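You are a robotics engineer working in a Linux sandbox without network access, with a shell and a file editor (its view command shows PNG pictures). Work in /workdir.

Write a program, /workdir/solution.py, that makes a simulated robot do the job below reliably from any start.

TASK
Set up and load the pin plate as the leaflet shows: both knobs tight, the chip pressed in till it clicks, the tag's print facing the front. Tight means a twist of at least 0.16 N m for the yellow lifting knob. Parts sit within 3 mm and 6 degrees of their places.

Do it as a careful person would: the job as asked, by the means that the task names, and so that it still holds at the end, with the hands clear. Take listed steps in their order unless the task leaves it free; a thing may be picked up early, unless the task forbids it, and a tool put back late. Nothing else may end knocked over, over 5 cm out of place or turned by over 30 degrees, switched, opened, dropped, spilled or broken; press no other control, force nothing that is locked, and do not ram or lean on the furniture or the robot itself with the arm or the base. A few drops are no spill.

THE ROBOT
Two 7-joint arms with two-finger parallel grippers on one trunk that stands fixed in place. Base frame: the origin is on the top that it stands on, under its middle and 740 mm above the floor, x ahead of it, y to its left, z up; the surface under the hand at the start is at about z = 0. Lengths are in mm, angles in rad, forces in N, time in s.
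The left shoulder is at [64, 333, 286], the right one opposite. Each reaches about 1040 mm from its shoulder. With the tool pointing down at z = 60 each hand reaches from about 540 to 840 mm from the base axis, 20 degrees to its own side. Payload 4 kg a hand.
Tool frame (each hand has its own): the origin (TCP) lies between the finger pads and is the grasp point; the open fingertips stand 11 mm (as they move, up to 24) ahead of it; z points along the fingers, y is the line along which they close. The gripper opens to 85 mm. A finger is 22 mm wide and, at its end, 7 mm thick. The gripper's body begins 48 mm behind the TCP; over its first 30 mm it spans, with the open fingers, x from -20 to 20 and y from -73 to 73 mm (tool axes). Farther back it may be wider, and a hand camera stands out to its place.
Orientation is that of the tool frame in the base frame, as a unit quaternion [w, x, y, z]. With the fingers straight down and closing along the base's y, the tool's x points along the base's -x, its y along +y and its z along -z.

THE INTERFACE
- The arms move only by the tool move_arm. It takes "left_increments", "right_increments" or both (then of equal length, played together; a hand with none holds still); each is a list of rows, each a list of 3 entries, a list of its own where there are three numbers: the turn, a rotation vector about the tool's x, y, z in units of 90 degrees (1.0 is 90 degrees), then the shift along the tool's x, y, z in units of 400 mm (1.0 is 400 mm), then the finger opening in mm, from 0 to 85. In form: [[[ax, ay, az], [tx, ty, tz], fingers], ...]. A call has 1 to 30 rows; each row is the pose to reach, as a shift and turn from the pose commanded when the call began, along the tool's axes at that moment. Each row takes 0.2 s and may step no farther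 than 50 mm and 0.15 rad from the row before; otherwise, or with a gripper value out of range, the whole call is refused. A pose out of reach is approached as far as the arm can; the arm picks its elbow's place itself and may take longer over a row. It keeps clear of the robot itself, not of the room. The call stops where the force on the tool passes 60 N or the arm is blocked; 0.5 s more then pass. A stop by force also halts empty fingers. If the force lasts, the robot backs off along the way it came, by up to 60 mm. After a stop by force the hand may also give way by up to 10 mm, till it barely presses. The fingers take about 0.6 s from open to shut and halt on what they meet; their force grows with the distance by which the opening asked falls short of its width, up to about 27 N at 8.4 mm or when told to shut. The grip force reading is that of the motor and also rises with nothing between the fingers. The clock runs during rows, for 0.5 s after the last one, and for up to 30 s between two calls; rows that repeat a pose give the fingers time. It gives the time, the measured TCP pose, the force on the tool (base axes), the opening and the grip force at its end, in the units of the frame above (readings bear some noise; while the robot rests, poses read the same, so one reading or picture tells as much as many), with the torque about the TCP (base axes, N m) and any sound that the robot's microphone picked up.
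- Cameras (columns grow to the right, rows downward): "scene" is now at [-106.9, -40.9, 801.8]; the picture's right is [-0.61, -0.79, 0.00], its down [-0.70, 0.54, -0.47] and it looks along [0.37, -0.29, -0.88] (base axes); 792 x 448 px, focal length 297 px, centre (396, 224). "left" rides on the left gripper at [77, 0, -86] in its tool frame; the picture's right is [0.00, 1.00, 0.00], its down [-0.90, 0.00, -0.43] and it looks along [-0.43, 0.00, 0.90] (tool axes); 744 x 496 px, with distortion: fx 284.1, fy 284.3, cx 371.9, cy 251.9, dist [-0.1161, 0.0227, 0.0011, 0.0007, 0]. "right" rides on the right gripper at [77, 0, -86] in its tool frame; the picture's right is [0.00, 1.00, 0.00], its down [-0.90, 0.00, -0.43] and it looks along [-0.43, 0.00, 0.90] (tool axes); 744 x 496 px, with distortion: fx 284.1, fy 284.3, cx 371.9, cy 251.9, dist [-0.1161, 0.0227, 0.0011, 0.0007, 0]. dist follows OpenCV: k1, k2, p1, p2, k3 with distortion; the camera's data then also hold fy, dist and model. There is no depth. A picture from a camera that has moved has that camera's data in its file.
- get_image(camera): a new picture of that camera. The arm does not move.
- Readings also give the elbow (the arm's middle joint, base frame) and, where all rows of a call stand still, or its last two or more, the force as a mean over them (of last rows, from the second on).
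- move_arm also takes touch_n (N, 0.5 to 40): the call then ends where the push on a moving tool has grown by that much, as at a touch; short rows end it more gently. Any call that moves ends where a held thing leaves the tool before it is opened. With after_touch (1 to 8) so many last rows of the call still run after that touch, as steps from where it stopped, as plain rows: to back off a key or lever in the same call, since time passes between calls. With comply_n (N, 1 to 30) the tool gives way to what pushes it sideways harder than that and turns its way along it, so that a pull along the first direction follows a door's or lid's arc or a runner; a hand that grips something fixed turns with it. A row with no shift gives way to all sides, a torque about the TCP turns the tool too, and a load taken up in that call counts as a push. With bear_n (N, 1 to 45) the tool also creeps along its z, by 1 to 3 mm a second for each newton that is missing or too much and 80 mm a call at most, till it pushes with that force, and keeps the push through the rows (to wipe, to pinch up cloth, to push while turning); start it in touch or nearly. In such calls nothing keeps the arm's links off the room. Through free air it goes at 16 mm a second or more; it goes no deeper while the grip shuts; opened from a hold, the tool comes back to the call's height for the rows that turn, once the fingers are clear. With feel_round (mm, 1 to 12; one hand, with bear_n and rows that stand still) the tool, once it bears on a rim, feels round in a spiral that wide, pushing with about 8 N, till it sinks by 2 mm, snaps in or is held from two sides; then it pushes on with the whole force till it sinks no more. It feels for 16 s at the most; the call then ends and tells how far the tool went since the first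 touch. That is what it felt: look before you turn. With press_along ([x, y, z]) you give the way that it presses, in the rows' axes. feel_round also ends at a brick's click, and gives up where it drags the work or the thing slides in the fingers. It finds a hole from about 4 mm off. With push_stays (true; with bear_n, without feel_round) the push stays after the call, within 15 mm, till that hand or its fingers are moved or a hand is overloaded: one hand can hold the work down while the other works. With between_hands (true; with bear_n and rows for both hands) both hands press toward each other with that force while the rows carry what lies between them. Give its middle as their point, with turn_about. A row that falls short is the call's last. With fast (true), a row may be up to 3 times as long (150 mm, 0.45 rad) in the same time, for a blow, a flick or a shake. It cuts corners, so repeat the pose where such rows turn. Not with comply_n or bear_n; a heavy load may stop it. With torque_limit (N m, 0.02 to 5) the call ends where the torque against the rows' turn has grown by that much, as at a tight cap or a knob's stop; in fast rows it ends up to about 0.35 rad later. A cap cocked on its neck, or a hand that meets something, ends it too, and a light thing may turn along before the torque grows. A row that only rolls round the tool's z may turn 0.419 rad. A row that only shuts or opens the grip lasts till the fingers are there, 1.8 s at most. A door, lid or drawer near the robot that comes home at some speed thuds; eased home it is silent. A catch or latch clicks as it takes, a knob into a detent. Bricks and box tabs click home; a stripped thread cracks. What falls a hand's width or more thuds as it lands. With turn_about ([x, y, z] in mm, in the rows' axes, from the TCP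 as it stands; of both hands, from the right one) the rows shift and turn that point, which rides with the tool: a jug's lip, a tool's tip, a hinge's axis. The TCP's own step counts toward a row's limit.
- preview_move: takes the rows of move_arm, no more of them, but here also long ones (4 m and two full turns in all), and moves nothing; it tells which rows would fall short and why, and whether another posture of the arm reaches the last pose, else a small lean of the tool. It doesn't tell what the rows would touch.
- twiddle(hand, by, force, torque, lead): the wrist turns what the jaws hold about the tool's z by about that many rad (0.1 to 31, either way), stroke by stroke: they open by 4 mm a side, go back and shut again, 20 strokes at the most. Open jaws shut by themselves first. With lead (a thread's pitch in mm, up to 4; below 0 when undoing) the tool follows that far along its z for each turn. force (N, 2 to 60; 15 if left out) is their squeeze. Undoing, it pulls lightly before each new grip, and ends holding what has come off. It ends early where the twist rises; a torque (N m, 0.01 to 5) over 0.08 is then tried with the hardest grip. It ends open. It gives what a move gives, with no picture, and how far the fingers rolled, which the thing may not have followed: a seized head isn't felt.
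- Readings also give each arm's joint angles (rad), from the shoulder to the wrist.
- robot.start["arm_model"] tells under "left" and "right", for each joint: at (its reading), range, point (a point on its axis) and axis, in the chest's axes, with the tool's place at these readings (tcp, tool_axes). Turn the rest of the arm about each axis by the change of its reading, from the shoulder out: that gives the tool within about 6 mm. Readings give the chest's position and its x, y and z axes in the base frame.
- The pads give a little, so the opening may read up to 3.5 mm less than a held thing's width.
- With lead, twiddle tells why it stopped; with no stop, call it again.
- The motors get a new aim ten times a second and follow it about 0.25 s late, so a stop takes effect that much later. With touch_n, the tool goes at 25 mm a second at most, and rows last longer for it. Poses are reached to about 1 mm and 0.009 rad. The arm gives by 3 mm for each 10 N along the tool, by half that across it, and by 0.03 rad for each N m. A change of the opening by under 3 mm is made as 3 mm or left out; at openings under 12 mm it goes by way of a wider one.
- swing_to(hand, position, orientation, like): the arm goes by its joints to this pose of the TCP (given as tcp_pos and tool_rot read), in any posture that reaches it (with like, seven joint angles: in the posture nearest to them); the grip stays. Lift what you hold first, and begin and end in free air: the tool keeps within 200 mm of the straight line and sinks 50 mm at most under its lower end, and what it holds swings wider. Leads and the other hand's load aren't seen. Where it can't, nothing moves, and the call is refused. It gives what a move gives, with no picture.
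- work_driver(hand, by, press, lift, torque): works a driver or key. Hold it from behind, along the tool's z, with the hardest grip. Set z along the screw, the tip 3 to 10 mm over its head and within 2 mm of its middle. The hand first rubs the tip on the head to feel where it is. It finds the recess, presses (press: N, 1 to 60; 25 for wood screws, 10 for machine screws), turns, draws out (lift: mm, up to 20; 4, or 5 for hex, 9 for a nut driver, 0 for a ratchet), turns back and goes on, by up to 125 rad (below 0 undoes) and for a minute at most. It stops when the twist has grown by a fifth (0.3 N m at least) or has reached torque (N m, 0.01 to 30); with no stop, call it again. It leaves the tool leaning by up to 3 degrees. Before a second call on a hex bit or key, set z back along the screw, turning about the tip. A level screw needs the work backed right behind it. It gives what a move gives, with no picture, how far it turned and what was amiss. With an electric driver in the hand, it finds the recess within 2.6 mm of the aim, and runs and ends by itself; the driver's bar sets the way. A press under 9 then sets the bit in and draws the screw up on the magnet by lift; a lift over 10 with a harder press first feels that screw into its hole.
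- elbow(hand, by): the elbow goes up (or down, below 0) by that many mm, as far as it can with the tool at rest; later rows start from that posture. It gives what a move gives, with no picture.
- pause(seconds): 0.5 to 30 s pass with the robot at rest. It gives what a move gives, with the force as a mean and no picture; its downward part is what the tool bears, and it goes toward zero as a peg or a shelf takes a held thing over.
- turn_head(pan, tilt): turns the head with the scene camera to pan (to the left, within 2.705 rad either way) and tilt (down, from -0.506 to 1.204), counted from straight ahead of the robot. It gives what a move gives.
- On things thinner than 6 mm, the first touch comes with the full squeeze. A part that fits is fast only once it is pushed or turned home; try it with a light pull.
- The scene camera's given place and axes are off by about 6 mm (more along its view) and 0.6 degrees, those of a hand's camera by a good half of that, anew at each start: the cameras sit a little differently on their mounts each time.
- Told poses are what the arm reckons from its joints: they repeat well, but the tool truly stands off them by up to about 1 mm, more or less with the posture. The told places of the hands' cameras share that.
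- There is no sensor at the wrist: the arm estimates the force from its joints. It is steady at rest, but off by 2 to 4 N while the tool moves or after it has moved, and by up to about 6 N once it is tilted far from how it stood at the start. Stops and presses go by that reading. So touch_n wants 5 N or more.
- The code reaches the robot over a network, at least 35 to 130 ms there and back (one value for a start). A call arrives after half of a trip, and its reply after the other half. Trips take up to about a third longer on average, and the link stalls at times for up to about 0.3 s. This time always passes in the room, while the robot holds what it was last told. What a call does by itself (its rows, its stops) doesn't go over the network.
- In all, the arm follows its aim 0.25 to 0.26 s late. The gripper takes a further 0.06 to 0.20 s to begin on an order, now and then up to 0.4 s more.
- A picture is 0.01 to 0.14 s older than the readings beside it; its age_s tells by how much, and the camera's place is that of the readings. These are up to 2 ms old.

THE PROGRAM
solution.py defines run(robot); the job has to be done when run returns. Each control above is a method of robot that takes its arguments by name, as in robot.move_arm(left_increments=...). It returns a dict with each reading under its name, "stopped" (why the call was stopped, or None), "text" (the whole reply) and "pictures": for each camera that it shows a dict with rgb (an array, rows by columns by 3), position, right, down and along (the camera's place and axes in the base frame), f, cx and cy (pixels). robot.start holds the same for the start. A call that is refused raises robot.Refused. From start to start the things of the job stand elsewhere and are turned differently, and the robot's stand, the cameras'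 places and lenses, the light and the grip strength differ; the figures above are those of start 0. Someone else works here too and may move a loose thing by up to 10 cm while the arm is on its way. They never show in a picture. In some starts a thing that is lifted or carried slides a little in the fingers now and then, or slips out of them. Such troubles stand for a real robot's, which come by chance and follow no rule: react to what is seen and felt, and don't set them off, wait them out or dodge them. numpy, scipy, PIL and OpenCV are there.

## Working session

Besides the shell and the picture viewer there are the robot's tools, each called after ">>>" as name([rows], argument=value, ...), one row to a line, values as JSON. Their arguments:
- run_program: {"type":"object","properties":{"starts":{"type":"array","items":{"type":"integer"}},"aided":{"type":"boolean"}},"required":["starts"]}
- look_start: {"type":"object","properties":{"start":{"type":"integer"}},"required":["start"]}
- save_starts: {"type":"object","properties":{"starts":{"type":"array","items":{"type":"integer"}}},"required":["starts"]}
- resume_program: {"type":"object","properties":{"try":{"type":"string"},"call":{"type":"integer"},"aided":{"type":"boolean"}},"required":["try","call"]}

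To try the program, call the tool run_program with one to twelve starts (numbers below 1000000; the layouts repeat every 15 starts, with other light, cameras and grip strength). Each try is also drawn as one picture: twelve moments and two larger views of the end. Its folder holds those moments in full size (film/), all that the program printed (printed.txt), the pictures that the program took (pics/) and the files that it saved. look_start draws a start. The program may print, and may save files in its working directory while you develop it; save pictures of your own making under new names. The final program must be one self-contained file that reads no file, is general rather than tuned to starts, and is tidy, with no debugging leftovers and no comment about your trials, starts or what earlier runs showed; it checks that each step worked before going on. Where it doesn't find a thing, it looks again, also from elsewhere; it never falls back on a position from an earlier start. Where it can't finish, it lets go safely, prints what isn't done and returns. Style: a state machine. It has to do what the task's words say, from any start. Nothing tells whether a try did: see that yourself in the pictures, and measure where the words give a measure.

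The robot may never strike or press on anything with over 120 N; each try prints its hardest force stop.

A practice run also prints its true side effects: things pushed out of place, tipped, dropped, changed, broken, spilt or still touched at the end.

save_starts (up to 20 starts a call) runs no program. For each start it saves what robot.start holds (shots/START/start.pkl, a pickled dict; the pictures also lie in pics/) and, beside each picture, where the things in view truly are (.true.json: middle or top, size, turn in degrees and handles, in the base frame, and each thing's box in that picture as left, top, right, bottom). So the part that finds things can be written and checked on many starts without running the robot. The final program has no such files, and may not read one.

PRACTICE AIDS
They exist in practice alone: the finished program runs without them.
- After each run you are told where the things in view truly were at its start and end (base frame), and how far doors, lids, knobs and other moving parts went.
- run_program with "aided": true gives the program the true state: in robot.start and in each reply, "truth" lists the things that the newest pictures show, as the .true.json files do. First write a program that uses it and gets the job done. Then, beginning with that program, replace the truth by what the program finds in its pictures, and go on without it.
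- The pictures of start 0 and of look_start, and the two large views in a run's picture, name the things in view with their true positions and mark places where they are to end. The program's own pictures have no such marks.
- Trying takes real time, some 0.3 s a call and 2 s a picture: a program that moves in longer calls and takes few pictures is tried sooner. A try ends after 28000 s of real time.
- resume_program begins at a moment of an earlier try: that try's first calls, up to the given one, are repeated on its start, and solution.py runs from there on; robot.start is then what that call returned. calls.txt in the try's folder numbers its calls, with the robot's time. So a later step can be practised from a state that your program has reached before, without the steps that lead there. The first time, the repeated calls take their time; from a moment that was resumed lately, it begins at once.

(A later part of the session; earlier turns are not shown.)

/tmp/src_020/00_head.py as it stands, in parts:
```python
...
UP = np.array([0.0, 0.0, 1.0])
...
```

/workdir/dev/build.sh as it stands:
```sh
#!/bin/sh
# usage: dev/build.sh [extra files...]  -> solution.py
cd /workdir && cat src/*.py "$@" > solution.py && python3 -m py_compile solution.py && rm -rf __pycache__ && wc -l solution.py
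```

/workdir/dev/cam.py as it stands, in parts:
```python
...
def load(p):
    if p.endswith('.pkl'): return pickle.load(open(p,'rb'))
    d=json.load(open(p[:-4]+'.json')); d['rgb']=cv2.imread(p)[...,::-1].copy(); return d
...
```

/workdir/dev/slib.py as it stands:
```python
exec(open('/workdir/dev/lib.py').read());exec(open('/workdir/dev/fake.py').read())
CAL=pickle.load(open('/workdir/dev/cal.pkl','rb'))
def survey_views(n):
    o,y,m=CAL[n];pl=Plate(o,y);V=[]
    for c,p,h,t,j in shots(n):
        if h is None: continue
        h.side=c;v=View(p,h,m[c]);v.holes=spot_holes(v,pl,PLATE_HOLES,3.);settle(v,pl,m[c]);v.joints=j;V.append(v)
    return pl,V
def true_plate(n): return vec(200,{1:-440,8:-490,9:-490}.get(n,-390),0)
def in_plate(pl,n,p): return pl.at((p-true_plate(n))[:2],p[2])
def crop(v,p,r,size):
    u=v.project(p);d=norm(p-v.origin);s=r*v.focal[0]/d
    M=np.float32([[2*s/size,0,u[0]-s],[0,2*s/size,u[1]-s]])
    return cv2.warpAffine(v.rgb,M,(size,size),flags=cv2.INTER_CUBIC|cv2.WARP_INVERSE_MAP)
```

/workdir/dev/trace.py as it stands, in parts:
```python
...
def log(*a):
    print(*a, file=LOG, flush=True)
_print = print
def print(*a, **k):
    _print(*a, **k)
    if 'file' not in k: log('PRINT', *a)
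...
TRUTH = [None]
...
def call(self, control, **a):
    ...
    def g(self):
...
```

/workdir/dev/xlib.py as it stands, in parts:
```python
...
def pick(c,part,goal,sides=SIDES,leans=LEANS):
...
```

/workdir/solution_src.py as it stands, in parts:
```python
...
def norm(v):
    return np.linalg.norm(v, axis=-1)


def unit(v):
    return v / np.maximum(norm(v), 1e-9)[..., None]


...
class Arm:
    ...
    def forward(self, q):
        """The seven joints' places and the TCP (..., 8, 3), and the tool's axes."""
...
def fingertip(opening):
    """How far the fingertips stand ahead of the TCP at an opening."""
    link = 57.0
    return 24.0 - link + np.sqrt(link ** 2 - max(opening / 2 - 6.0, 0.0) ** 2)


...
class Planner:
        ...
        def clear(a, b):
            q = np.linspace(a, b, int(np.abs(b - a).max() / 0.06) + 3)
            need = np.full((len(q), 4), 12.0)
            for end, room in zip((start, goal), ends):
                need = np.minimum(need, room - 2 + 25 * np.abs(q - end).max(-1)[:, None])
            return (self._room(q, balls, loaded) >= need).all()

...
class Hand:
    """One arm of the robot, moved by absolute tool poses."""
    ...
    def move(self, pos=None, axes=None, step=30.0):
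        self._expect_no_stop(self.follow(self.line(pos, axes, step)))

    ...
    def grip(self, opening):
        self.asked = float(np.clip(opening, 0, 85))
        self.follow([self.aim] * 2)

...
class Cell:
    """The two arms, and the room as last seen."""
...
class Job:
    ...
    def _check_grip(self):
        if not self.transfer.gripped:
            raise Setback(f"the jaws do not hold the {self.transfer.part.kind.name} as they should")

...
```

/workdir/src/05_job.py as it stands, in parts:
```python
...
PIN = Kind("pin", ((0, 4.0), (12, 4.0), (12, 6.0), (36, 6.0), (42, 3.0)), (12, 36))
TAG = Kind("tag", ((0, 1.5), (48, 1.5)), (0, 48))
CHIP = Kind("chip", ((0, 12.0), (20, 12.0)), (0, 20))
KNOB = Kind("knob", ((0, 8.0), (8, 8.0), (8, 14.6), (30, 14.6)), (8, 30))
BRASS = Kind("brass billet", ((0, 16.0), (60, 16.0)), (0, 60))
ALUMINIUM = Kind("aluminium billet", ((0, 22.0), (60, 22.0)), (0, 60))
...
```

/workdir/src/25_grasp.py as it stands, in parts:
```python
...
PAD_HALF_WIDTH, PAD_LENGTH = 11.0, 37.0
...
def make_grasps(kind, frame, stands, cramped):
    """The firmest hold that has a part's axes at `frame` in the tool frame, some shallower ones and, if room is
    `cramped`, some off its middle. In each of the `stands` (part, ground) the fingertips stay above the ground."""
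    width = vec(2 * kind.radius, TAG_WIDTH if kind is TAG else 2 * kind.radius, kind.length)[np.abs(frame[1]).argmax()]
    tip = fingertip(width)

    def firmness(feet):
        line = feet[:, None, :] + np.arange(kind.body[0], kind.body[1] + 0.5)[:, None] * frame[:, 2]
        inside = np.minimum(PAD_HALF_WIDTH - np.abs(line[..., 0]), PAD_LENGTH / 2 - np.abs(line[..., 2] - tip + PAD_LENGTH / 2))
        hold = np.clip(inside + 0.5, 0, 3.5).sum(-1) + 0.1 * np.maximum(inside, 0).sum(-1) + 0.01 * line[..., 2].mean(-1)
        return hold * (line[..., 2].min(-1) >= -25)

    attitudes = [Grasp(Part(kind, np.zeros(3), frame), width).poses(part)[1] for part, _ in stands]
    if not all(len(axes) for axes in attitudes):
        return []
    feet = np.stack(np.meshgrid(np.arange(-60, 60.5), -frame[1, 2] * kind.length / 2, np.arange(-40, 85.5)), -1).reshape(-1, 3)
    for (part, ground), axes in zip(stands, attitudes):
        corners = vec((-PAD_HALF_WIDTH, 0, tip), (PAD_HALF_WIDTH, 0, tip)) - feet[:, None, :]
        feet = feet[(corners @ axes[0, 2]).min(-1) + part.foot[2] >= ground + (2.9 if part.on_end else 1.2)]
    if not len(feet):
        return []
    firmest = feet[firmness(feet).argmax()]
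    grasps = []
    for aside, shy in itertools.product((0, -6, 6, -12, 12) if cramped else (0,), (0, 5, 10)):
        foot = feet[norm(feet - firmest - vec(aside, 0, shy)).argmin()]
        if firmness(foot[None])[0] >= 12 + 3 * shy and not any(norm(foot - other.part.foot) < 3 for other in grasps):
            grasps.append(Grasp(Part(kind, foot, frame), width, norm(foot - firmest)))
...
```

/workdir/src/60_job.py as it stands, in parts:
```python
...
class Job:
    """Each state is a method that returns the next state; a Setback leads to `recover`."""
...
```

```bash
cd /workdir && python3 - <<'EOF'
import pickle
for i in (0,3,12,20):
    s,p,h,t=pickle.load(open('runs/020_start47/p%03d.pkl'%i,'rb'))
    t=t['things'] if isinstance(t,dict) else t
    print(i,s,len(t),[o['name'] for o in t]); print(t[-1])
EOF
cat runs/020_start47/printed.txt | head; sed -n 1,200p runs/020_start52/log.txt | grep -n -A32 "FETCH" | sed -n 1,40p | cut -c1-220
```

```text
0 right 16 ['nest pin', 'nest pin', 'nest pin', 'nest pin', 'nest pin', 'nest pin', 'nest pin', 'nest pin', 'nest pin', 'nest pin', 'nest pin', 'nest pin', 'brass billet', 'aluminium billet', 'aluminium billet', 'brass billet']
{'name': 'brass billet', 'centre': [110.0, -203.0, 30.0], 'size': [32.0, 32.0, 60.0], 'yaw': 72.0, 'tilt': 0, 'foot_top_z': [0.0, 60.0]}
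3 right 16 ['nest pin', 'nest pin', 'nest pin', 'nest pin', 'nest pin', 'nest pin', 'nest pin', 'nest pin', 'nest pin', 'nest pin', 'nest pin', 'nest pin', 'brass billet', 'aluminium billet', 'aluminium billet', 'brass billet']
{'name': 'brass billet', 'centre': [110.0, -203.0, 30.0], 'size': [32.0, 32.0, 60.0], 'yaw': 72.0, 'tilt': 0, 'foot_top_z': [0.0, 60.0]}
12 right 16 ['nest pin', 'nest pin', 'nest pin', 'nest pin', 'nest pin', 'nest pin', 'nest pin', 'nest pin', 'nest pin', 'nest pin', 'nest pin', 'nest pin', 'brass billet', 'aluminium billet', 'aluminium billet', 'brass billet']
{'name': 'brass billet', 'centre': [110.0, -203.0, 30.0], 'size': [32.0, 32.0, 60.0], 'yaw': 72.0, 'tilt': 0, 'foot_top_z': [0.0, 60.0]}
20 right 16 ['nest pin', 'nest pin', 'nest pin', 'nest pin', 'nest pin', 'nest pin', 'brass billet', 'aluminium billet', 'aluminium billet', 'brass billet', 'yellow lifting knob', 'yellow lifting knob', 'blue data chip', 'drive block', 'blue soft jaw', 'drive block']
{'name': 'drive block', 'centre': [220.0, 340.0, 6.0], 'size': [12.0, 22.0, 12.0], 'yaw': 90.0, 'tilt': 0, 'foot_top_z': [0.0, 12.0]}
carry: swing_to was refused: it found no way there; nothing moved
carry: swing_to was refused: it found no way there; nothing moved
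carry: swing_to was refused: it found no way there; nothing moved
carry: swing_to was refused: it found no way there; nothing moved
carry: swing_to was refused: it found no way there; nothing moved
choose: no pin is in sight and in reach
choose: no pin is in sight and in reach
choose: no pin is in sight and in reach
choose: no pin is in sight and in reach
choose: no pin is in sight and in reach
29:FETCH pin [ 297.9 -198.8    5.8]L->[ 356.  -344.     5.8] RELAY lying left c1.9 open24 pick(l11 h-93) place(l11 h-90) foot[-22.   0.  17.]
30-    23 t73 move_ l 2  pos [257.2 -15.7 297.4] F [-0.7 -0.7  0.3] T [ 0.2  -0.12  0.03] op 24.4 gf 0.1 q   
31-    24 t77 swing l   pos [ 298.2 -196.   105.7] F [-1.1  0.   1. ] T [ 0.05 -0.16  0.14] op 24.4 gf 0.0 q [ 1.07  0.72 -0.03  1.51 -0.11  0.75  0.59]  
32-    25 t77 picture 9 left truth [('nest pin', [297.0, -197.0, 6.0], 90, 177.0), ('brass billet', [344.0, -230.0, 30.0], 0, 98.0)]
33-  sighted [ 298.26 -198.95    5.84] moved [ 0.37 -0.15  0.  ] score 0.50 [('nest pin', [297.0, -197.0, 6.0], 90, 177.0)]
34-    26 t78 move_ l 3  pos [ 298.6 -196.2   41.7] F [-1.1  0.3  1.5] T [ 0.02 -0.09  0.08] op 24.4 gf 0.1 q   
35-    27 t78 picture 10 left truth ...
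36-  sighted [ 298.14 -198.71    5.84] moved [-0.13  0.25  0.  ] score 0.50 [('nest pin', [297.0, -197.0, 6.0], 90, 177.0)]
37-    28 t79 move_ l 1  pos [ 298.4 -195.9   41.5] F [-0.7  0.   1.5] T [ 0.06 -0.05  0.06] op 24.4 gf 0.1 q   
38-    29 t80 move_ l 4 {'touch_n': 10} pos [ 298.  -195.7   26.2] F [-1.1 -0.8  1.2] T [ 0.21 -0.12  0.11] op 24.4 gf 0.0 q [ 1.05  0.85 -0.06  1.57 -0.11  0.56  0.63]  
39-    30 t82 move_ l 2  pos [ 298.7 -196.4   27.4] F [-1.2 -1.3  2.3] T [ 0.12 -0.11  0.07] op 11.6 gf 34.4 q   
40-LIFT
41-    31 t83 move_ l 3  pos [ 298.6 -195.6   42.4] F [ 0.2 -0.3 -0.6] T [ 0.09  0.1  -0.05] op 11.6 gf 34.6 q   
42-    32 t84 move_ l 3  pos [ 298.2 -195.6  105.9] F [-1.4 -0.4 -0.6] T [ 0.12 -0.14  0.02] op 11.6 gf 35.1 q   
43-CARRY
44-    33 t87 swing l   pos [ 355.7 -341.2  105.4] F [-2.6  1.2  0.2] T [-0.1  -0.21  0.13] op 11.6 gf 34.5 q [ 1.12  1.09  0.01  0.71 -0.11  1.17  0.48]  
45-SEAT
46-    34 t87 picture 11 left truth [('nest pin', [355.0, -342.0, 84.0], 90, -179.0)]
47-  bias [ 0.24 -0.16  0.06] at [ 356.   -344.      5.84]
48-    35 t88 move_ l 1  pos [ 355.7 -341.1  106. ] F [-2.6  1.3  0.6] T [-0.11 -0.21  0.11] op 11.6 gf 34.9 q   
49-    36 t93 move_ l 22 {'touch_n': 8.0} pos [ 356.4 -342.2   27.6] F [-1.8 -0.6  0.9] T [ 0.22 -0.29  0.13] op 11.6 gf 34.6 q [ 1.12  1.17  0.    0.79 -0.1   1.    0.5 ] stopped in row 22 (left hand): the force on the 
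50-RELEASE
51-    37 t94 move_ l 2  pos [ 356.  -341.3   27.7] F [-1.9 -0.2  0.2] T [ 0.14 -0.3   0.08] op 23.8 gf 0.1 q   
52-    38 t95 move_ l 3  pos [ 356.1 -341.5   47.7] F [-1.6  0.7 -0.5] T [-0.05 -0.25 -0.06] op 23.8 gf 0.1 q   
53-    39 t96 move_ l 2  pos [ 356.2 -341.3  105.2] F [-0.7 -0.1  0.8] T [ 0.15 -0.01 -0.01] op 23.8 gf 0.1 q   
54-    40 t96 picture 12 left truth [('nest pin', [355.0, -343.0, 6.0], 90, -180.0)]
55-CHOOSE
56:FETCH pin [ 355.5 -344.1    5.8]L->[ 131.8 -338.7   28.8] right c4.2 open24 pick(l-34 h-90) place(l56 h180) foot[-20.   0.  39.]
57-    41 t104 swing l   pos [405.1 413.3 334.4] F [-1.2 -2.3  1.6] T [ 0.52 -0.29  0.08] op 23.8 gf 0.1 q [-1.24  0.39 -1.4   1.62  0.39  1.46  2.77]  
58-    42 t106 move_ r 2  pos [ 133.  -694.6  334.5] F [-1.5 -0.2  0.3] T [-0.02 -0.11  0.07] op 24.1 gf 0.1 q   
59-    43 t108 swing r   pos [ 355.4 -360.4  106.1] F [-0.6  0.7 -0.2] T [-0.15 -0.1   0.08] op 24.1 gf 0.2 q [-0.6   0.54  0.01  2.14 -0.62  0.92 -0.47]  
60-    44 t108 picture 13 right truth [('nest pin', [355.0, -343.0, 6.0], 90, -180.0)]
61-  sighted [ 354.94 -343.89    5.84] moved [-0.61  0.18  0.  ] score 0.52 [('nest pin', [355.0, -343.0, 6.0], 90, -180.0)]
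62-    45 t110 move_ r 3  pos [ 354.9 -360.7   41.6] F [-2.3  1.7  0.4] T [-0.45 -0.2  -0.13] op 24.1 gf 0.1 q   
63-    46 t110 picture 14 right truth [('nest pin', [355.0, -343.0, 6.0], 90, -180.0)]
64-  sighted [ 354.97 -343.94    5.84] moved [ 0.04 -0.05  0.  ] score 0.46 [('nest pin', [355.0, -343.0, 6.0], 90, -180.0)]
65-    47 t110 move_ r 1  pos [ 354.9 -360.6   42. ] F [-2.2  1.5  0.5] T [-0.44 -0.2  -0.12] op 24.1 gf 0.0 q   
66-    48 t112 move_ r 4 {'touch_n': 10} pos [ 355.  -361.1   27.2] F [-2.1  0.9  0.2] T [-0.17 -0.23 -0.09] op 24.1 gf 0.1 q [-0.64  0.76 -0.04  2.16 -0.72  0.71 -0.3 ]  
67-    49 t113 move_ r 2  pos [ 355.1 -361.2   27. ] F [-1.9  1.2  0.3] T [-0.22 -0.22 -0.08] op 11.6 gf 35.2 q   
68-LIFT
```

```bash
cd /workdir && python3 - <<'EOF'
import re
s=open('src/25_grasp.py').read()
s=s.replace('''    tip = fingertip(width)

    def firmness(feet):
        line = feet[:, None, :] + np.arange(kind.body[0], kind.body[1] + 0.5)[:, None] * frame[:, 2]
        inside = np.minimum(PAD_HALF_WIDTH - np.abs(line[..., 0]), PAD_LENGTH / 2 - np.abs(line[..., 2] - tip + PAD_LENGTH / 2))
        hold = np.clip(inside + 0.5, 0, 3.5).sum(-1) + 0.1 * np.maximum(inside, 0).sum(-1) + 0.01 * line[..., 2].mean(-1)
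        return hold * (line[..., 2].min(-1) >= -25)
''','''    tip = fingertip(width)
    # A tag that lies flat offers only its thin edges, so the fingertips go right down for it.
    flat = kind is TAG and abs(stands[0][0].frame[2, 0]) > 0.7

    def firmness(feet):
        line = feet[:, None, :] + np.arange(kind.body[0], kind.body[1] + 0.5)[:, None] * frame[:, 2]
        inside = np.minimum(PAD_HALF_WIDTH - np.abs(line[..., 0]), PAD_LENGTH / 2 - np.abs(line[..., 2] - tip + PAD_LENGTH / 2))
        hold = np.clip(inside + 0.5 + 2.5 * flat, 0, 3.5).sum(-1) + 0.1 * np.maximum(inside, 0).sum(-1)
        return (hold + 0.01 * line[..., 2].mean(-1)) * (line[..., 2].min(-1) >= -25)
''')
s=s.replace("ground + (2.9 if part.on_end else 1.2)]","ground + (2.9 if part.on_end else 0.1 if flat else 1.2)]")
open('src/25_grasp.py','w').write(s)
EOF
export OPENBLAS_NUM_THREADS=1; (for s in 5 28; do timeout 250 python3 dev/t40.py 0 $s 1; done > /tmp/a0.txt 2>&1 &  for s in 104 128 130; do timeout 250 python3 dev/t40.py 1 $s 1; done > /tmp/a1.txt 2>&1; wait); cat /tmp/a0.txt /tmp/a1.txt
```

```text
5 13 tag      [ 166. -540.] loc[ -35. -149.] z21 h-162 ax0 ['up 4.0'] 1s
28 13 tag      [ 123. -535.] loc[ -77. -144.] z21 h-159 ax0 ['up 3.9'] 1s
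104 14 tag      [ 161. -671.] loc[ -39. -230.] z17 h166 ax0 ['goal 5.2'] 1s
128 14 tag      [  74. -643.] loc[-125. -203.] z1 h124 ax0 ['side 2.8', 'up 6.9'] 3s
130 14 tag      [ 139. -561.] loc[ -61. -120.] z21 h-157 ax0 ['goal 5.1'] 0s
```

```bash
cd /workdir && cat > dev/inj.py <<'EOF'


# ======== development only: drops parts on purpose to practise the recovery
MOST_SETBACKS, MOST_TRANSFERS = 40, 120
RATES = {PIN: 0.22, TAG: 0.5, CHIP: 0.4, KNOB: 0.35, BRASS: 0.25, ALUMINIUM: 0.25}
INJ = dict(rng=None, mode=None, tried=set(), n=0)
def print(*a, **k):
    if 'file' in k: _print(*a, **k)
    else: log('PRINT', *a)
def let_slip(hand, vel=np.zeros(3)):
    w = hand.opening; pos, axes = hand.aim
    poses = [(pos + vel * k, axes) for k in range(1, 6)]
    rows = hand.rows(poses)
    for r in rows[2:]: r[2] = min(w + 5, 85)
    hand.call('move_arm', **{hand.side + '_increments': rows}); hand.aim = poses[-1]
    hand.grip(0); INJ['mode'] = None; INJ['n'] += 1
    log('DROP', INJ['n'], INJ['what'], 'at', hand.pos)
    if norm(vel): hand.move(pos)
_lift = Job.lift
def lift(self):
    t, rng = self.transfer, INJ['rng']; hand = t.pick.hand
    INJ['mode'] = None
    if t.goal.step and id(t.goal) not in INJ['tried']:
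        INJ['tried'].add(id(t.goal))
        if rng.uniform() < RATES[t.part.kind]:
            INJ['mode'] = rng.choice(['lift', 'swing', 'swing', 'descent']); INJ['what'] = (t.part.kind.name, str(INJ['mode']))
    if INJ['mode'] == 'lift':
        log('LIFT'); pos = hand.aim[0]
        hand.move(pos + 16 * UP, step=6); hand.move(pos + rng.uniform(16, t.pick.rise) * UP); let_slip(hand)
        hand.move(pos + t.pick.rise * UP); self._check_grip()
    return _lift(self)
Job.lift = lift
_swing = Hand.swing
def swing(self, q, splits=3):
    if INJ['mode'] == 'swing' and self.asked == 0:
        INJ['mode'] = None; a = self.joints; u = INJ['rng'].uniform(0.1, 0.85)
        _swing(self, a + u * (q - a))
        way = self.arm.forward(a + (u + 0.05) * (q - a))[0][7] - self.pos
        let_slip(self, unit(way * (1, 1, 0)) * INJ['rng'].uniform(5, 16))
    _swing(self, q, splits)
Hand.swing = swing
_touch = Hand.touch
def touch(self, pos, axes=None, force=8.0):
    if INJ['mode'] == 'descent' and self.asked == 0:
        self.move(self.aim[0] + INJ['rng'].uniform(0, 0.6) * (pos - self.aim[0])); let_slip(self)
    return _touch(self, pos, axes, force)
Hand.touch = touch
SEEN_TRUTH = {}
_picture = Cell.picture
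def picture(self, hand):
    v = _picture(self, hand)
    t = TRUTH[0] or []; t = t['things'] if isinstance(t, dict) else t
    for o in t: SEEN_TRUTH[(o['name'], *o['centre'])] = o
    return v
Cell.picture = picture
_survey = Job.survey
def survey(self):
    SEEN_TRUTH.clear()
    try: return _survey(self)
    finally:
        for o in SEEN_TRUTH.values():
            if o['centre'][1] > 190: continue
            near = min(self.cell.parts, key=lambda p: norm(p.middle - o['centre']), default=None)
            d = norm(near.middle - o['centre']) if near else 99
            if d > 4 or o['tilt'] > 3:
                log('  TRUE', o['name'], o['centre'], 'tilt', o['tilt'], 'yaw', o['yaw'], 'MISSED' if d > 4 else 'found', '%.1f' % d, near and near.axis)
Job.survey = survey
def run(robot):
    INJ['rng'] = np.random.default_rng(int(np.asarray(robot.start['pictures']['scene']['rgb'], np.int64).sum()))
    J = Job(robot); J.run()
    _print('drops', INJ['n'], 'setbacks', J.setbacks, 'done', ''.join(str(int(g.done)) for g in J.goals))
EOF
dev/build.sh dev/trace.py dev/inj.py
```

```text
2044 solution.py
```

>>> run_program(starts=[60,61,62,63,64,68], aided=true)

```text
start 60: the program ran to its end; ended at 1820 s after 624 calls; force stops 0; side effects: none; picture: runs/022_start60/film.png
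truly, at the start (base frame, mm): nest pin middle [286.0, -668.0, 25.0], turned 90.0 degrees; nest pin middle [286.0, -632.0, 25.0], turned 90.0 degrees; nest pin middle [250.0, -668.0, 25.0], turned 90.0 degrees; nest pin middle [286.0, -148.0, 25.0], turned 90.0 degrees; nest pin middle [286.0, -112.0, 25.0], turned 90.0 degrees; nest pin middle [250.0, -148.0, 25.0], turned 90.0 degrees; nest pin middle [250.0, -632.0, 25.0], turned 90.0 degrees; nest pin middle [214.0, -668.0, 25.0], turned 90.0 degrees; nest pin middle [214.0, -632.0, 25.0], turned 90.0 degrees; nest pin middle [250.0, -112.0, 25.0], turned 90.0 degrees; nest pin middle [214.0, -148.0, 25.0], turned 90.0 degrees; nest pin middle [214.0, -112.0, 25.0], turned 90.0 degrees; brass billet middle [343.0, -739.0, 30.0], turned 109.0 degrees; aluminium billet middle [286.0, 40.0, 30.0], turned -28.0 degrees; aluminium billet middle [-38.0, -703.0, 30.0], turned 36.0 degrees; brass billet middle [344.0, -316.0, 30.0], turned 36.0 degrees
truly, at the end (base frame, mm): nest pin middle [131.0, -338.0, 29.0], turned 60.0 degrees; nest pin middle [223.0, -569.0, 6.0], turned -41.0 degrees; nest pin middle [223.0, -442.0, 29.0], turned 116.0 degrees; nest pin middle [166.0, -358.0, 29.0], turned -121.0 degrees; nest pin middle [165.0, -318.0, 29.0], turned 90.0 degrees; nest pin middle [140.0, -417.0, 29.0], turned 151.0 degrees; nest pin middle [232.0, -363.0, 29.0], turned -164.0 degrees; nest pin middle [257.0, -422.0, 29.0], turned 105.0 degrees; nest pin middle [275.0, -338.0, 29.0], turned 150.0 degrees; nest pin middle [140.0, -467.0, 29.0], turned 150.0 degrees; nest pin middle [183.0, -442.0, 29.0], turned 60.0 degrees; nest pin middle [231.0, -313.0, 29.0], turned 90.0 degrees; brass billet middle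 [343.0, -739.0, 30.0], turned 109.0 degrees; aluminium billet middle [286.0, 40.0, 30.0], turned -28.0 degrees; aluminium billet middle [-38.0, -703.0, 30.0], turned 36.0 degrees; brass billet middle [344.0, -316.0, 30.0], turned 36.0 degrees
drops 4 setbacks 12 done 11111111111000000000

start 61: the program ran to its end; ended at 1790 s after 937 calls; force stops 0; side effects: none; picture: runs/022_start61/film.png
truly, at the start (base frame, mm): nest pin middle [286.0, -718.0, 25.0], turned 90.0 degrees; nest pin middle [286.0, -682.0, 25.0], turned 90.0 degrees; nest pin middle [250.0, -718.0, 25.0], turned 90.0 degrees; nest pin middle [286.0, -198.0, 25.0], turned 90.0 degrees; nest pin middle [286.0, -162.0, 25.0], turned 90.0 degrees; nest pin middle [250.0, -198.0, 25.0], turned 90.0 degrees; nest pin middle [250.0, -682.0, 25.0], turned 90.0 degrees; nest pin middle [214.0, -718.0, 25.0], turned 90.0 degrees; nest pin middle [214.0, -682.0, 25.0], turned 90.0 degrees; nest pin middle [250.0, -162.0, 25.0], turned 90.0 degrees; nest pin middle [214.0, -198.0, 25.0], turned 90.0 degrees; nest pin middle [214.0, -162.0, 25.0], turned 90.0 degrees; brass billet middle [196.0, -832.0, 30.0], turned 118.0 degrees; aluminium billet middle [357.0, -253.0, 30.0], turned -47.0 degrees; aluminium billet middle [1.0, -846.0, 30.0], turned -70.0 degrees; brass billet middle [44.0, -413.0, 30.0], turned 44.0 degrees
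truly, at the end (base frame, mm): nest pin middle [165.0, -368.0, 29.0], turned 76.0 degrees; nest pin middle [131.0, -388.0, 29.0], turned 30.0 degrees; nest pin middle [140.0, -467.0, 29.0], turned 30.0 degrees; nest pin middle [231.0, -363.0, 29.0], turned 75.0 degrees; nest pin middle [231.0, -413.0, 29.0], turned 46.0 degrees; nest pin middle [165.0, -408.0, 29.0], turned 15.0 degrees; nest pin middle [139.0, -517.0, 29.0], turned 45.0 degrees; nest pin middle [182.0, -492.0, 29.0], turned 64.0 degrees; nest pin middle [223.0, -492.0, 29.0], turned -85.0 degrees; nest pin middle [258.0, -512.0, 29.0], turned 31.0 degrees; nest pin middle [275.0, -388.0, 29.0], turned 135.0 degrees; brass billet middle [154.0, -389.0, 50.0], turned 88.0 degrees; aluminium billet middle [153.0, -492.0, 50.0], turned -138.0 degrees; aluminium billet middle [245.0, -389.0, 50.0], turned -69.0 degrees; brass billet middle [245.0, -493.0, 50.0], turned 149.0 degrees; green order tag middle [132.0, -562.0, 31.0], turned 90.0 degrees
drops 5 setbacks 5 done 11111111111111111111

start 62: the program ran to its end; ended at 2119 s after 1077 calls; force stops 0; side effects: none; picture: runs/022_start62/film.png
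truly, at the start (base frame, mm): nest pin middle [286.0, -668.0, 25.0], turned 90.0 degrees; nest pin middle [286.0, -632.0, 25.0], turned 90.0 degrees; nest pin middle [250.0, -668.0, 25.0], turned 90.0 degrees; nest pin middle [286.0, -148.0, 25.0], turned 90.0 degrees; nest pin middle [286.0, -112.0, 25.0], turned 90.0 degrees; nest pin middle [250.0, -148.0, 25.0], turned 90.0 degrees; nest pin middle [250.0, -632.0, 25.0], turned 90.0 degrees; nest pin middle [214.0, -668.0, 25.0], turned 90.0 degrees; nest pin middle [207.0, -594.0, 6.0], turned 5.0 degrees; nest pin middle [250.0, -112.0, 25.0], turned 90.0 degrees; nest pin middle [214.0, -148.0, 25.0], turned 90.0 degrees; nest pin middle [214.0, -112.0, 25.0], turned 90.0 degrees; brass billet middle [47.0, -774.0, 30.0], turned 32.0 degrees; aluminium billet middle [31.0, -107.0, 30.0], turned 83.0 degrees; aluminium billet middle [317.0, -537.0, 30.0], turned 56.0 degrees; brass billet middle [110.0, -203.0, 30.0], turned 72.0 degrees
truly, at the end (base frame, mm): nest pin middle [140.0, -467.0, 29.0], turned -171.0 degrees; nest pin middle [140.0, -417.0, 29.0], turned -51.0 degrees; nest pin middle [223.0, -442.0, 29.0], turned 75.0 degrees; nest pin middle [275.0, -338.0, 29.0], turned 90.0 degrees; nest pin middle [258.0, -462.0, 29.0], turned 1.0 degrees; nest pin middle [232.0, -313.0, 29.0], turned 90.0 degrees; nest pin middle [183.0, -442.0, 29.0], turned 135.0 degrees; nest pin middle [131.0, -338.0, 29.0], turned 49.0 degrees; nest pin middle [231.0, -363.0, 29.0], turned 26.0 degrees; nest pin middle [166.0, -319.0, 29.0], turned 90.0 degrees; nest pin middle [165.0, -358.0, 29.0], turned 120.0 degrees; brass billet middle [247.0, -443.0, 50.0], turned 91.0 degrees; aluminium billet middle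 [246.0, -339.0, 50.0], turned 42.0 degrees; aluminium billet middle [155.0, -443.0, 50.0], turned 86.0 degrees; brass billet middle [153.0, -339.0, 50.0], turned 88.0 degrees; green order tag middle [132.0, -512.0, 31.0], turned 90.0 degrees
drops 4 setbacks 8 done 11111111111111111111

start 63: the program ran to its end; ended at 2680 s after 1288 calls; force stops 0; side effects: none; picture: runs/022_start63/film.png
truly, at the start (base frame, mm): nest pin middle [286.0, -668.0, 25.0], turned 90.0 degrees; nest pin middle [286.0, -632.0, 25.0], turned 90.0 degrees; nest pin middle [250.0, -668.0, 25.0], turned 90.0 degrees; nest pin middle [286.0, -148.0, 25.0], turned 90.0 degrees; nest pin middle [286.0, -112.0, 25.0], turned 90.0 degrees; nest pin middle [250.0, -148.0, 25.0], turned 90.0 degrees; nest pin middle [250.0, -632.0, 25.0], turned 90.0 degrees; nest pin middle [214.0, -668.0, 25.0], turned 90.0 degrees; nest pin middle [214.0, -632.0, 25.0], turned 90.0 degrees; nest pin middle [250.0, -112.0, 25.0], turned 90.0 degrees; nest pin middle [214.0, -148.0, 25.0], turned 90.0 degrees; nest pin middle [214.0, -112.0, 25.0], turned 90.0 degrees; brass billet middle [4.0, -665.0, 30.0], turned -39.0 degrees; aluminium billet middle [251.0, 5.0, 30.0], turned 170.0 degrees; aluminium billet middle [143.0, -773.0, 30.0], turned 99.0 degrees; brass billet middle [76.0, -226.0, 30.0], turned -35.0 degrees
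truly, at the end (base frame, mm): nest pin middle [257.0, -422.0, 29.0], turned 46.0 degrees; nest pin middle [274.0, -338.0, 29.0], turned 147.0 degrees; nest pin middle [257.0, -462.0, 29.0], turned 76.0 degrees; nest pin middle [131.0, -338.0, 29.0], turned 146.0 degrees; nest pin middle [166.0, -318.0, 29.0], turned 105.0 degrees; nest pin middle [166.0, -358.0, 29.0], turned 105.0 degrees; nest pin middle [223.0, -442.0, 29.0], turned 105.0 degrees; nest pin middle [183.0, -442.0, 29.0], turned 60.0 degrees; nest pin middle [139.0, -467.0, 29.0], turned 90.0 degrees; nest pin middle [139.0, -417.0, 29.0], turned 119.0 degrees; nest pin middle [231.0, -313.0, 29.0], turned 29.0 degrees; nest pin middle [231.0, -363.0, 29.0], turned -58.0 degrees; brass billet middle [246.0, -444.0, 50.0], turned 153.0 degrees; aluminium billet middle [246.0, -339.0, 50.0], turned 156.0 degrees; aluminium billet middle [152.0, -441.0, 50.0], turned -171.0 degrees; brass billet middle [155.0, -337.0, 50.0], turned -50.0 degrees
drops 5 setbacks 13 done 11111111111111111111

start 64: the program ran to its end; ended at 2408 s after 1148 calls; force stops 0; side effects: none; picture: runs/022_start64/film.png
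truly, at the start (base frame, mm): nest pin middle [286.0, -668.0, 25.0], turned 90.0 degrees; nest pin middle [286.0, -632.0, 25.0], turned 90.0 degrees; nest pin middle [250.0, -668.0, 25.0], turned 90.0 degrees; nest pin middle [286.0, -148.0, 25.0], turned 90.0 degrees; nest pin middle [286.0, -112.0, 25.0], turned 90.0 degrees; nest pin middle [250.0, -148.0, 25.0], turned 90.0 degrees; nest pin middle [250.0, -632.0, 25.0], turned 90.0 degrees; nest pin middle [214.0, -668.0, 25.0], turned 90.0 degrees; nest pin middle [214.0, -632.0, 25.0], turned 90.0 degrees; nest pin middle [250.0, -112.0, 25.0], turned 90.0 degrees; nest pin middle [214.0, -148.0, 25.0], turned 90.0 degrees; nest pin middle [214.0, -112.0, 25.0], turned 90.0 degrees; brass billet middle [279.0, -774.0, 30.0], turned 66.0 degrees; aluminium billet middle [357.0, -246.0, 30.0], turned -49.0 degrees; aluminium billet middle [363.0, -687.0, 30.0], turned -43.0 degrees; brass billet middle [332.0, -57.0, 30.0], turned -56.0 degrees
truly, at the end (base frame, mm): nest pin middle [140.0, -417.0, 29.0], turned 90.0 degrees; nest pin middle [131.0, -338.0, 29.0], turned 56.0 degrees; nest pin middle [140.0, -467.0, 29.0], turned 30.0 degrees; nest pin middle [232.0, -313.0, 29.0], turned 75.0 degrees; nest pin middle [231.0, -363.0, 29.0], turned 30.0 degrees; nest pin middle [224.0, -442.0, 29.0], turned 30.0 degrees; nest pin middle [166.0, -318.0, 29.0], turned 62.0 degrees; nest pin middle [183.0, -442.0, 29.0], turned -133.0 degrees; nest pin middle [165.0, -358.0, 29.0], turned 18.0 degrees; nest pin middle [275.0, -338.0, 29.0], turned 90.0 degrees; nest pin middle [257.0, -462.0, 29.0], turned 15.0 degrees; nest pin middle [257.0, -422.0, 29.0], turned 15.0 degrees; brass billet middle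 [246.0, -442.0, 50.0], turned 64.0 degrees; aluminium billet middle [153.0, -442.0, 50.0], turned -109.0 degrees; aluminium billet middle [246.0, -337.0, 50.0], turned 32.0 degrees; brass billet middle [153.0, -338.0, 50.0], turned -45.0 degrees
drops 4 setbacks 11 done 11111111111111111111

start 68: the program ran to its end; ended at 1923 s after 903 calls; force stops 0; side effects: none; picture: runs/022_start68/film.png
truly, at the start (base frame, mm): nest pin middle [286.0, -768.0, 25.0], turned 90.0 degrees; nest pin middle [286.0, -732.0, 25.0], turned 90.0 degrees; nest pin middle [250.0, -768.0, 25.0], turned 90.0 degrees; nest pin middle [286.0, -248.0, 25.0], turned 90.0 degrees; nest pin middle [286.0, -212.0, 25.0], turned 90.0 degrees; nest pin middle [250.0, -248.0, 25.0], turned 90.0 degrees; nest pin middle [250.0, -732.0, 25.0], turned 90.0 degrees; nest pin middle [214.0, -768.0, 25.0], turned 90.0 degrees; nest pin middle [214.0, -732.0, 25.0], turned 90.0 degrees; nest pin middle [250.0, -212.0, 25.0], turned 90.0 degrees; nest pin middle [214.0, -248.0, 25.0], turned 90.0 degrees; nest pin middle [214.0, -212.0, 25.0], turned 90.0 degrees; brass billet middle [175.0, -835.0, 30.0], turned -33.0 degrees; aluminium billet middle [152.0, -130.0, 30.0], turned -4.0 degrees; aluminium billet middle [113.0, -692.0, 30.0], turned 136.0 degrees; brass billet middle [53.0, -424.0, 30.0], turned -47.0 degrees
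truly, at the end (base frame, mm): nest pin middle [257.0, -523.0, 29.0], turned 102.0 degrees; nest pin middle [140.0, -567.0, 29.0], turned 104.0 degrees; nest pin middle [223.0, -542.0, 29.0], turned -169.0 degrees; nest pin middle [165.0, -418.0, 29.0], turned 122.0 degrees; nest pin middle [131.0, -438.0, 29.0], turned 88.0 degrees; nest pin middle [165.0, -458.0, 29.0], turned 105.0 degrees; nest pin middle [183.0, -542.0, 29.0], turned 78.0 degrees; nest pin middle [232.0, -463.0, 29.0], turned 75.0 degrees; nest pin middle [139.0, -517.0, 29.0], turned 75.0 degrees; nest pin middle [275.0, -438.0, 29.0], turned 105.0 degrees; nest pin middle [231.0, -413.0, 29.0], turned 120.0 degrees; nest pin middle [257.0, -561.0, 29.0], turned -15.0 degrees; brass billet middle [175.0, -835.0, 30.0], turned -33.0 degrees; aluminium billet middle [152.0, -130.0, 30.0], turned -4.0 degrees; aluminium billet middle [113.0, -692.0, 30.0], turned 136.0 degrees; brass billet middle [53.0, -424.0, 30.0], turned -47.0 degrees
drops 5 setbacks 13 done 11111111111111100000
```

```bash
cd /workdir; for s in 60 68; do echo "== $s"; grep -E "^(DROP|PRINT|  TRUE)" runs/022_start$s/log.txt | grep -v "Not done" | uniq | cut -c1-170 | head -40; done
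```

```text
== 60
  TRUE blue data chip [106.0, -133.0, 10.0] tilt 180 yaw -167.0 found 0.7 [0. 0. 1.]
DROP 1 ('pin', 'swing') at [ 239.8 -569.9  135.8]
PRINT carry: the jaws do not hold the pin as they should
  TRUE nest pin [223.0, -569.0, 6.0] tilt 90 yaw -41.0 found 0.7 [-0.66 -0.75  0.  ]
  TRUE blue data chip [106.0, -133.0, 10.0] tilt 180 yaw -167.0 found 0.5 [0. 0. 1.]
DROP 2 ('pin', 'descent') at [ 167.3 -355.   121.4]
PRINT release: the pin did not stay where it was put
  TRUE nest pin [223.0, -569.0, 6.0] tilt 90 yaw -41.0 found 0.7 [-0.66 -0.75  0.  ]
  TRUE nest pin [159.0, -366.0, 26.0] tilt 90 yaw 50.0 found 1.6 [ 0.76 -0.65  0.  ]
DROP 3 ('pin', 'descent') at [ 234.1 -362.7  123. ]
PRINT release: the pin did not stay where it was put
  TRUE nest pin [223.0, -569.0, 6.0] tilt 90 yaw -41.0 found 0.6 [-0.66 -0.75  0.  ]
  TRUE nest pin [236.0, -328.0, 26.0] tilt 90 yaw -80.0 found 1.4 [-0.99 -0.16  0.  ]
  TRUE blue data chip [106.0, -133.0, 10.0] tilt 180 yaw -167.0 found 0.5 [0. 0. 1.]
  TRUE leaflet [-145.0, -371.0, 133.0] tilt 0 yaw 96.0 MISSED 297.6 [0. 0. 1.]
DROP 4 ('pin', 'swing') at [ 263.  -579.7  124. ]
PRINT carry: the jaws do not hold the pin as they should
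  TRUE nest pin [223.0, -569.0, 6.0] tilt 90 yaw -41.0 found 0.8 [-0.66 -0.75  0.  ]
  TRUE blue data chip [106.0, -133.0, 10.0] tilt 180 yaw -167.0 found 0.5 [0. 0. 1.]
PRINT choose: no pin is in sight and in reach
  TRUE nest pin [223.0, -569.0, 6.0] tilt 90 yaw -41.0 found 0.6 [-0.67 -0.75  0.  ]
PRINT choose: no pin is in sight and in reach
  TRUE nest pin [223.0, -569.0, 6.0] tilt 90 yaw -41.0 found 0.5 [-0.67 -0.74  0.  ]
PRINT choose: no pin is in sight and in reach
  TRUE nest pin [223.0, -569.0, 6.0] tilt 90 yaw -41.0 found 0.6 [-0.66 -0.75  0.  ]
PRINT choose: no pin is in sight and in reach
  TRUE nest pin [223.0, -569.0, 6.0] tilt 90 yaw -41.0 found 0.8 [-0.65 -0.76  0.  ]
PRINT choose: no pin is in sight and in reach
  TRUE nest pin [223.0, -569.0, 6.0] tilt 90 yaw -41.0 found 0.6 [-0.66 -0.75  0.  ]
PRINT choose: no pin is in sight and in reach
  TRUE nest pin [223.0, -569.0, 6.0] tilt 90 yaw -41.0 MISSED 97.6 [0. 0. 1.]
PRINT choose: no pin is in sight and in reach
  TRUE nest pin [223.0, -569.0, 6.0] tilt 90 yaw -41.0 found 0.8 [-0.67 -0.74  0.  ]
PRINT choose: no pin is in sight and in reach
== 68
  TRUE leaflet [-138.0, -437.0, 133.0] tilt 0 yaw 83.0 MISSED 219.2 [0. 0. 1.]
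DROP 1 ('pin', 'swing') at [ 177.9 -522.5  125.2]
PRINT carry: the jaws do not hold the pin as they should
DROP 2 ('pin', 'swing') at [ 148.9 -583.1  125.3]
PRINT carry: the jaws do not hold the pin as they should
  TRUE nest pin [138.0, -589.0, 26.0] tilt 90 yaw 59.0 found 1.7 [-0.86  0.52  0.  ]
DROP 3 ('pin', 'swing') at [ 238.  -578.9  125.9]
PRINT carry: the jaws do not hold the pin as they should
  TRUE nest pin [249.0, -593.0, 26.0] tilt 90 yaw 159.0 found 1.8 [0.35 0.94 0.  ]
DROP 4 ('chip', 'swing') at [ 228.7 -327.6  124.1]
PRINT carry: the jaws do not hold the chip as they should
  TRUE leaflet [-138.0, -437.0, 133.0] tilt 0 yaw 83.0 MISSED 219.3 [0. 0. 1.]
DROP 5 ('knob', 'swing') at [ 128.9 -691.3  115.6]
PRINT carry: the jaws do not hold the knob as they should
PRINT choose: no knob is in sight and in reach
  TRUE yellow lifting knob [108.0, -705.0, 75.0] tilt 0 yaw 100.0 MISSED 48.1 [0. 0. 1.]
PRINT choose: no knob is in sight and in reach
  TRUE yellow lifting knob [108.0, -705.0, 75.0] tilt 0 yaw 100.0 MISSED 48.1 [0. 0. 1.]
PRINT choose: no knob is in sight and in reach
  TRUE yellow lifting knob [108.0, -705.0, 75.0] tilt 0 yaw 100.0 MISSED 48.1 [0. 0. 1.]
PRINT choose: no knob is in sight and in reach
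```

```bash
cd /workdir && for s in 61 62 63 64; do echo "== $s"; grep -E "^(DROP|PRINT|  TRUE)" runs/022_start$s/log.txt | grep -v "Not done" | uniq | cut -c1-150 | head -40; done
```

```text
== 61
  TRUE blue soft jaw [300.0, 189.0, 17.0] tilt 0 yaw -90.0 MISSED 351.7 [0. 0. 1.]
  TRUE leaflet [-126.0, -488.0, 133.0] tilt 0 yaw 87.0 MISSED 212.2 [0. 0. 1.]
DROP 1 ('pin', 'lift') at [ 214.2 -197.4   93.2]
PRINT lift: the jaws do not hold the pin as they should
  TRUE blue soft jaw [300.0, 189.0, 17.0] tilt 0 yaw -90.0 MISSED 351.7 [0. 0. 1.]
  TRUE blue soft jaw [220.0, 189.0, 17.0] tilt 0 yaw -90.0 MISSED 351.4 [0. 0. 1.]
  TRUE leaflet [-126.0, -488.0, 133.0] tilt 0 yaw 87.0 MISSED 212.1 [0. 0. 1.]
DROP 2 ('pin', 'swing') at [ 214.3 -628.7  125.4]
PRINT carry: the jaws do not hold the pin as they should
  TRUE nest pin [177.0, -640.0, 6.0] tilt 90 yaw 78.0 found 1.2 [-0.98  0.2   0.  ]
DROP 3 ('pin', 'swing') at [ 320.7 -436.   132.3]
PRINT carry: the jaws do not hold the pin as they should
  TRUE nest pin [342.0, -439.0, 6.0] tilt 90 yaw 31.0 found 1.0 [ 0.51 -0.86  0.  ]
DROP 4 ('chip', 'lift') at [ 174.1 -177.3   98.9]
PRINT lift: the jaws do not hold the chip as they should
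  TRUE brass billet [44.0, -413.0, 30.0] tilt 0 yaw 44.0 MISSED 90.2 [0. 0. 1.]
  TRUE blue soft jaw [220.0, 189.0, 17.0] tilt 0 yaw -90.0 MISSED 367.6 [0. 0. 1.]
  TRUE blue soft jaw [140.0, 189.0, 17.0] tilt 0 yaw -90.0 MISSED 365.6 [0. 0. 1.]
  TRUE blue soft jaw [300.0, 189.0, 17.0] tilt 0 yaw -90.0 MISSED 386.6 [0. 0. 1.]
DROP 5 ('tag', 'swing') at [ 123.7 -535.8  125.1]
PRINT carry: the jaws do not hold the tag as they should
PRINT The pin plate is set up and loaded.
== 62
  TRUE nest pin [207.0, -594.0, 6.0] tilt 90 yaw 5.0 found 1.2 [-0.09  1.    0.  ]
DROP 1 ('pin', 'swing') at [ 233.1 -605.4  124.7]
PRINT carry: the jaws do not hold the pin as they should
  TRUE nest pin [276.0, -569.0, 6.0] tilt 90 yaw -145.0 found 0.7 [-0.55  0.83  0.  ]
PRINT carry: the right arm did not arrive: stopped (right hand): the held thing left the tool; the commanded pose is now the measured one
  TRUE nest pin [132.0, -486.0, 26.0] tilt 89 yaw 175.0 found 0.6 [0.09 1.   0.  ]
DROP 2 ('pin', 'descent') at [ 141.4 -467.7  113.4]
PRINT release: the pin did not stay where it was put
  TRUE nest pin [148.0, -447.0, 26.0] tilt 90 yaw 132.0 found 0.9 [0.74 0.67 0.  ]
PRINT carry: the left arm did not arrive: stopped (left hand): the held thing left the tool; the commanded pose is now the measured one
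  TRUE nest pin [289.0, -259.0, 26.0] tilt 90 yaw -149.0 found 0.5 [ 0.48 -0.88  0.  ]
  TRUE leaflet [-119.0, -478.0, 133.0] tilt 0 yaw 94.0 MISSED 279.9 [0. 0. 1.]
DROP 3 ('pin', 'lift') at [ 214.6 -668.4   99.5]
PRINT lift: the jaws do not hold the pin as they should
  TRUE nest pin [228.0, -668.0, 22.0] tilt 90 yaw 91.0 found 1.8 [1.   0.02 0.  ]
PRINT carry: swing_to was refused: it found no way there; nothing moved
DROP 4 ('aluminium billet', 'swing') at [ 123.5 -196.   169.2]
PRINT carry: the jaws do not hold the aluminium billet as they should
  TRUE aluminium billet [177.0, -189.0, 22.0] tilt 90 yaw 90.0 found 0.7 [-1.   -0.01  0.  ]
  TRUE aluminium billet [246.0, -339.0, 50.0] tilt 180 yaw 42.0 found 0.8 [0. 0. 1.]
PRINT The pin plate is set up and loaded.
== 63
PRINT lift: the right arm fell short: stopped in row 2 (right hand): the held thing left the tool; the commanded pose is now the measured one
DROP 1 ('pin', 'swing') at [ 235.  -348.2  123.5]
PRINT carry: the jaws do not hold the pin as they should
  TRUE nest pin [248.0, -366.0, 26.0] tilt 90 yaw 33.0 found 1.0 [ 0.53 -0.85  0.  ]
  TRUE leaflet [-142.0, -397.0, 133.0] tilt 0 yaw 86.0 MISSED 276.3 [0. 0. 1.]
DROP 2 ('pin', 'descent') at [ 231.  -362.4  119.9]
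PRINT release: the pin did not stay where it was put
  TRUE nest pin [263.0, -372.0, 26.0] tilt 90 yaw 92.0 found 0.9 [1.   0.03 0.  ]
  TRUE leaflet [-142.0, -397.0, 133.0] tilt 0 yaw 86.0 MISSED 276.9 [0. 0. 1.]
DROP 3 ('pin', 'lift') at [ 285.6 -668.6   85.6]
PRINT lift: the jaws do not hold the pin as they should
  TRUE nest pin [269.0, -676.0, 22.0] tilt 90 yaw 112.0 found 1.2 [-0.93 -0.36  0.  ]
DROP 4 ('knob', 'lift') at [  10.9 -200.    44.4]
DROP 5 ('tag', 'descent') at [ 131.2 -514.2   97.4]
PRINT seat: the tag does not go in
  TRUE green order tag [132.0, -514.0, 37.0] tilt 16 yaw 89.0 MISSED 6.5 [0. 0. 1.]
PRINT fetch: the aluminium billet is not where it was
  TRUE green order tag [132.0, -514.0, 37.0] tilt 16 yaw 89.0 MISSED 6.5 [0. 0. 1.]
PRINT lift: the right arm fell short: stopped in row 4 (right hand): the held thing left the tool; the commanded pose is now the measured one
  TRUE brass billet [-46.0, -666.0, 16.0] tilt 90 yaw -88.0 found 1.4 [-1.   -0.03  0.  ]
  TRUE green order tag [132.0, -514.0, 37.0] tilt 16 yaw 89.0 MISSED 6.5 [0. 0. 1.]
PRINT lift: the right arm fell short: stopped in row 3 (right hand): the held thing left the tool; the commanded pose is now the measured one
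  TRUE brass billet [-31.0, -679.0, 16.0] tilt 90 yaw -88.0 found 1.3 [-1.   -0.04  0.  ]
  TRUE green order tag [132.0, -514.0, 37.0] tilt 16 yaw 89.0 MISSED 6.4 [-0. -0. -1.]
  TRUE leaflet [-142.0, -397.0, 133.0] tilt 0 yaw 86.0 MISSED 297.9 [0. 0. 1.]
PRINT choose: no tag is in sight and in reach
  TRUE green order tag [132.0, -514.0, 37.0] tilt 16 yaw 89.0 MISSED 48.1 [0. 0. 1.]
PRINT choose: no tag is in sight and in reach
  TRUE green order tag [132.0, -514.0, 37.0] tilt 16 yaw 89.0 MISSED 47.4 [0. 0. 1.]
  TRUE leaflet [-123.0, -371.0, 133.0] tilt 0 yaw 90.0 MISSED 276.5 [0. 0. 1.]
PRINT choose: no tag is in sight and in reach
  TRUE green order tag [132.0, -514.0, 37.0] tilt 16 yaw 89.0 MISSED 48.2 [0. 0. 1.]
PRINT choose: no tag is in sight and in reach
  TRUE green order tag [132.0, -514.0, 37.0] tilt 16 yaw 89.0 MISSED 48.0 [0. 0. 1.]
PRINT choose: no tag is in sight and in reach
  TRUE green order tag [132.0, -514.0, 37.0] tilt 16 yaw 89.0 MISSED 6.4 [0. 0. 1.]
PRINT The pin plate is set up and loaded.
== 64
PRINT carry: the right arm did not arrive: stopped (right hand): the held thing left the tool; the commanded pose is now the measured one
  TRUE nest pin [198.0, -475.0, 26.0] tilt 90 yaw 33.0 found 1.3 [-0.55  0.84  0.  ]
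PRINT fetch: the pin is not where it was
  TRUE nest pin [254.0, -473.0, 26.0] tilt 90 yaw 20.0 found 0.6 [-0.35  0.94  0.  ]
DROP 1 ('tag', 'lift') at [ 169.3 -651.4   89.3]
PRINT lift: the jaws do not hold the tag as they should
  TRUE green order tag [171.0, -654.0, 33.0] tilt 15 yaw 89.0 MISSED 7.9 [0. 0. 1.]
DROP 2 ('chip', 'swing') at [ 258.9 -259.2  121.7]
PRINT carry: the jaws do not hold the chip as they should
  TRUE green order tag [132.0, -509.0, 38.0] tilt 18 yaw 90.0 MISSED 7.9 [0. 0. 1.]
  TRUE leaflet [-131.0, -383.0, 133.0] tilt 0 yaw 88.0 MISSED 227.1 [0. 0. 1.]
  TRUE green order tag [132.0, -509.0, 38.0] tilt 18 yaw 90.0 MISSED 7.9 [0. 0. 1.]
DROP 3 ('brass billet', 'descent') at [ 156.6 -336.6  106.1]
PRINT seat: the brass billet does not go in
  TRUE green order tag [132.0, -509.0, 38.0] tilt 18 yaw 90.0 MISSED 7.9 [0. 0. 1.]
DROP 4 ('brass billet', 'swing') at [ 303.5 -611.4  177. ]
PRINT carry: the jaws do not hold the brass billet as they should
  TRUE brass billet [350.0, -626.0, 16.0] tilt 90 yaw 90.0 found 0.5 [-1.  0.  0.]
  TRUE green order tag [132.0, -509.0, 38.0] tilt 18 yaw 90.0 MISSED 8.4 [ 0.  1. -0.]
PRINT choose: no tag is in sight and in reach
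  TRUE brass billet [272.0, -46.0, 30.0] tilt 180 yaw 124.0 found 1.1 [0. 0. 1.]
  TRUE green order tag [132.0, -509.0, 38.0] tilt 18 yaw 90.0 MISSED 6.8 [-0.  1. -0.]
PRINT fetch: the tag is not where it was
  TRUE brass billet [272.0, -46.0, 30.0] tilt 180 yaw 124.0 found 0.7 [0. 0. 1.]
  TRUE green order tag [132.0, -509.0, 38.0] tilt 18 yaw 90.0 MISSED 44.4 [0. 0. 1.]
PRINT choose: no tag is in sight and in reach
  TRUE brass billet [272.0, -46.0, 30.0] tilt 180 yaw 124.0 found 0.6 [0. 0. 1.]
  TRUE green order tag [132.0, -509.0, 38.0] tilt 18 yaw 90.0 MISSED 8.4 [ 0.  1. -0.]
PRINT choose: no tag is in sight and in reach
  TRUE brass billet [272.0, -46.0, 30.0] tilt 180 yaw 124.0 found 0.4 [0. 0. 1.]
  TRUE green order tag [132.0, -509.0, 38.0] tilt 18 yaw 90.0 MISSED 8.4 [ 0.  1. -0.]
PRINT choose: no tag is in sight and in reach
  TRUE brass billet [272.0, -46.0, 30.0] tilt 180 yaw 124.0 found 0.5 [0. 0. 1.]
  TRUE green order tag [132.0, -509.0, 38.0] tilt 18 yaw 90.0 MISSED 8.4 [0. 0. 1.]
  TRUE brass billet [246.0, -442.0, 50.0] tilt 180 yaw 64.0 found 1.0 [0. 0. 1.]
  TRUE green order tag [132.0, -509.0, 38.0] tilt 18 yaw 90.0 MISSED 8.4 [0. 0. 1.]
PRINT The pin plate is set up and loaded.
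```

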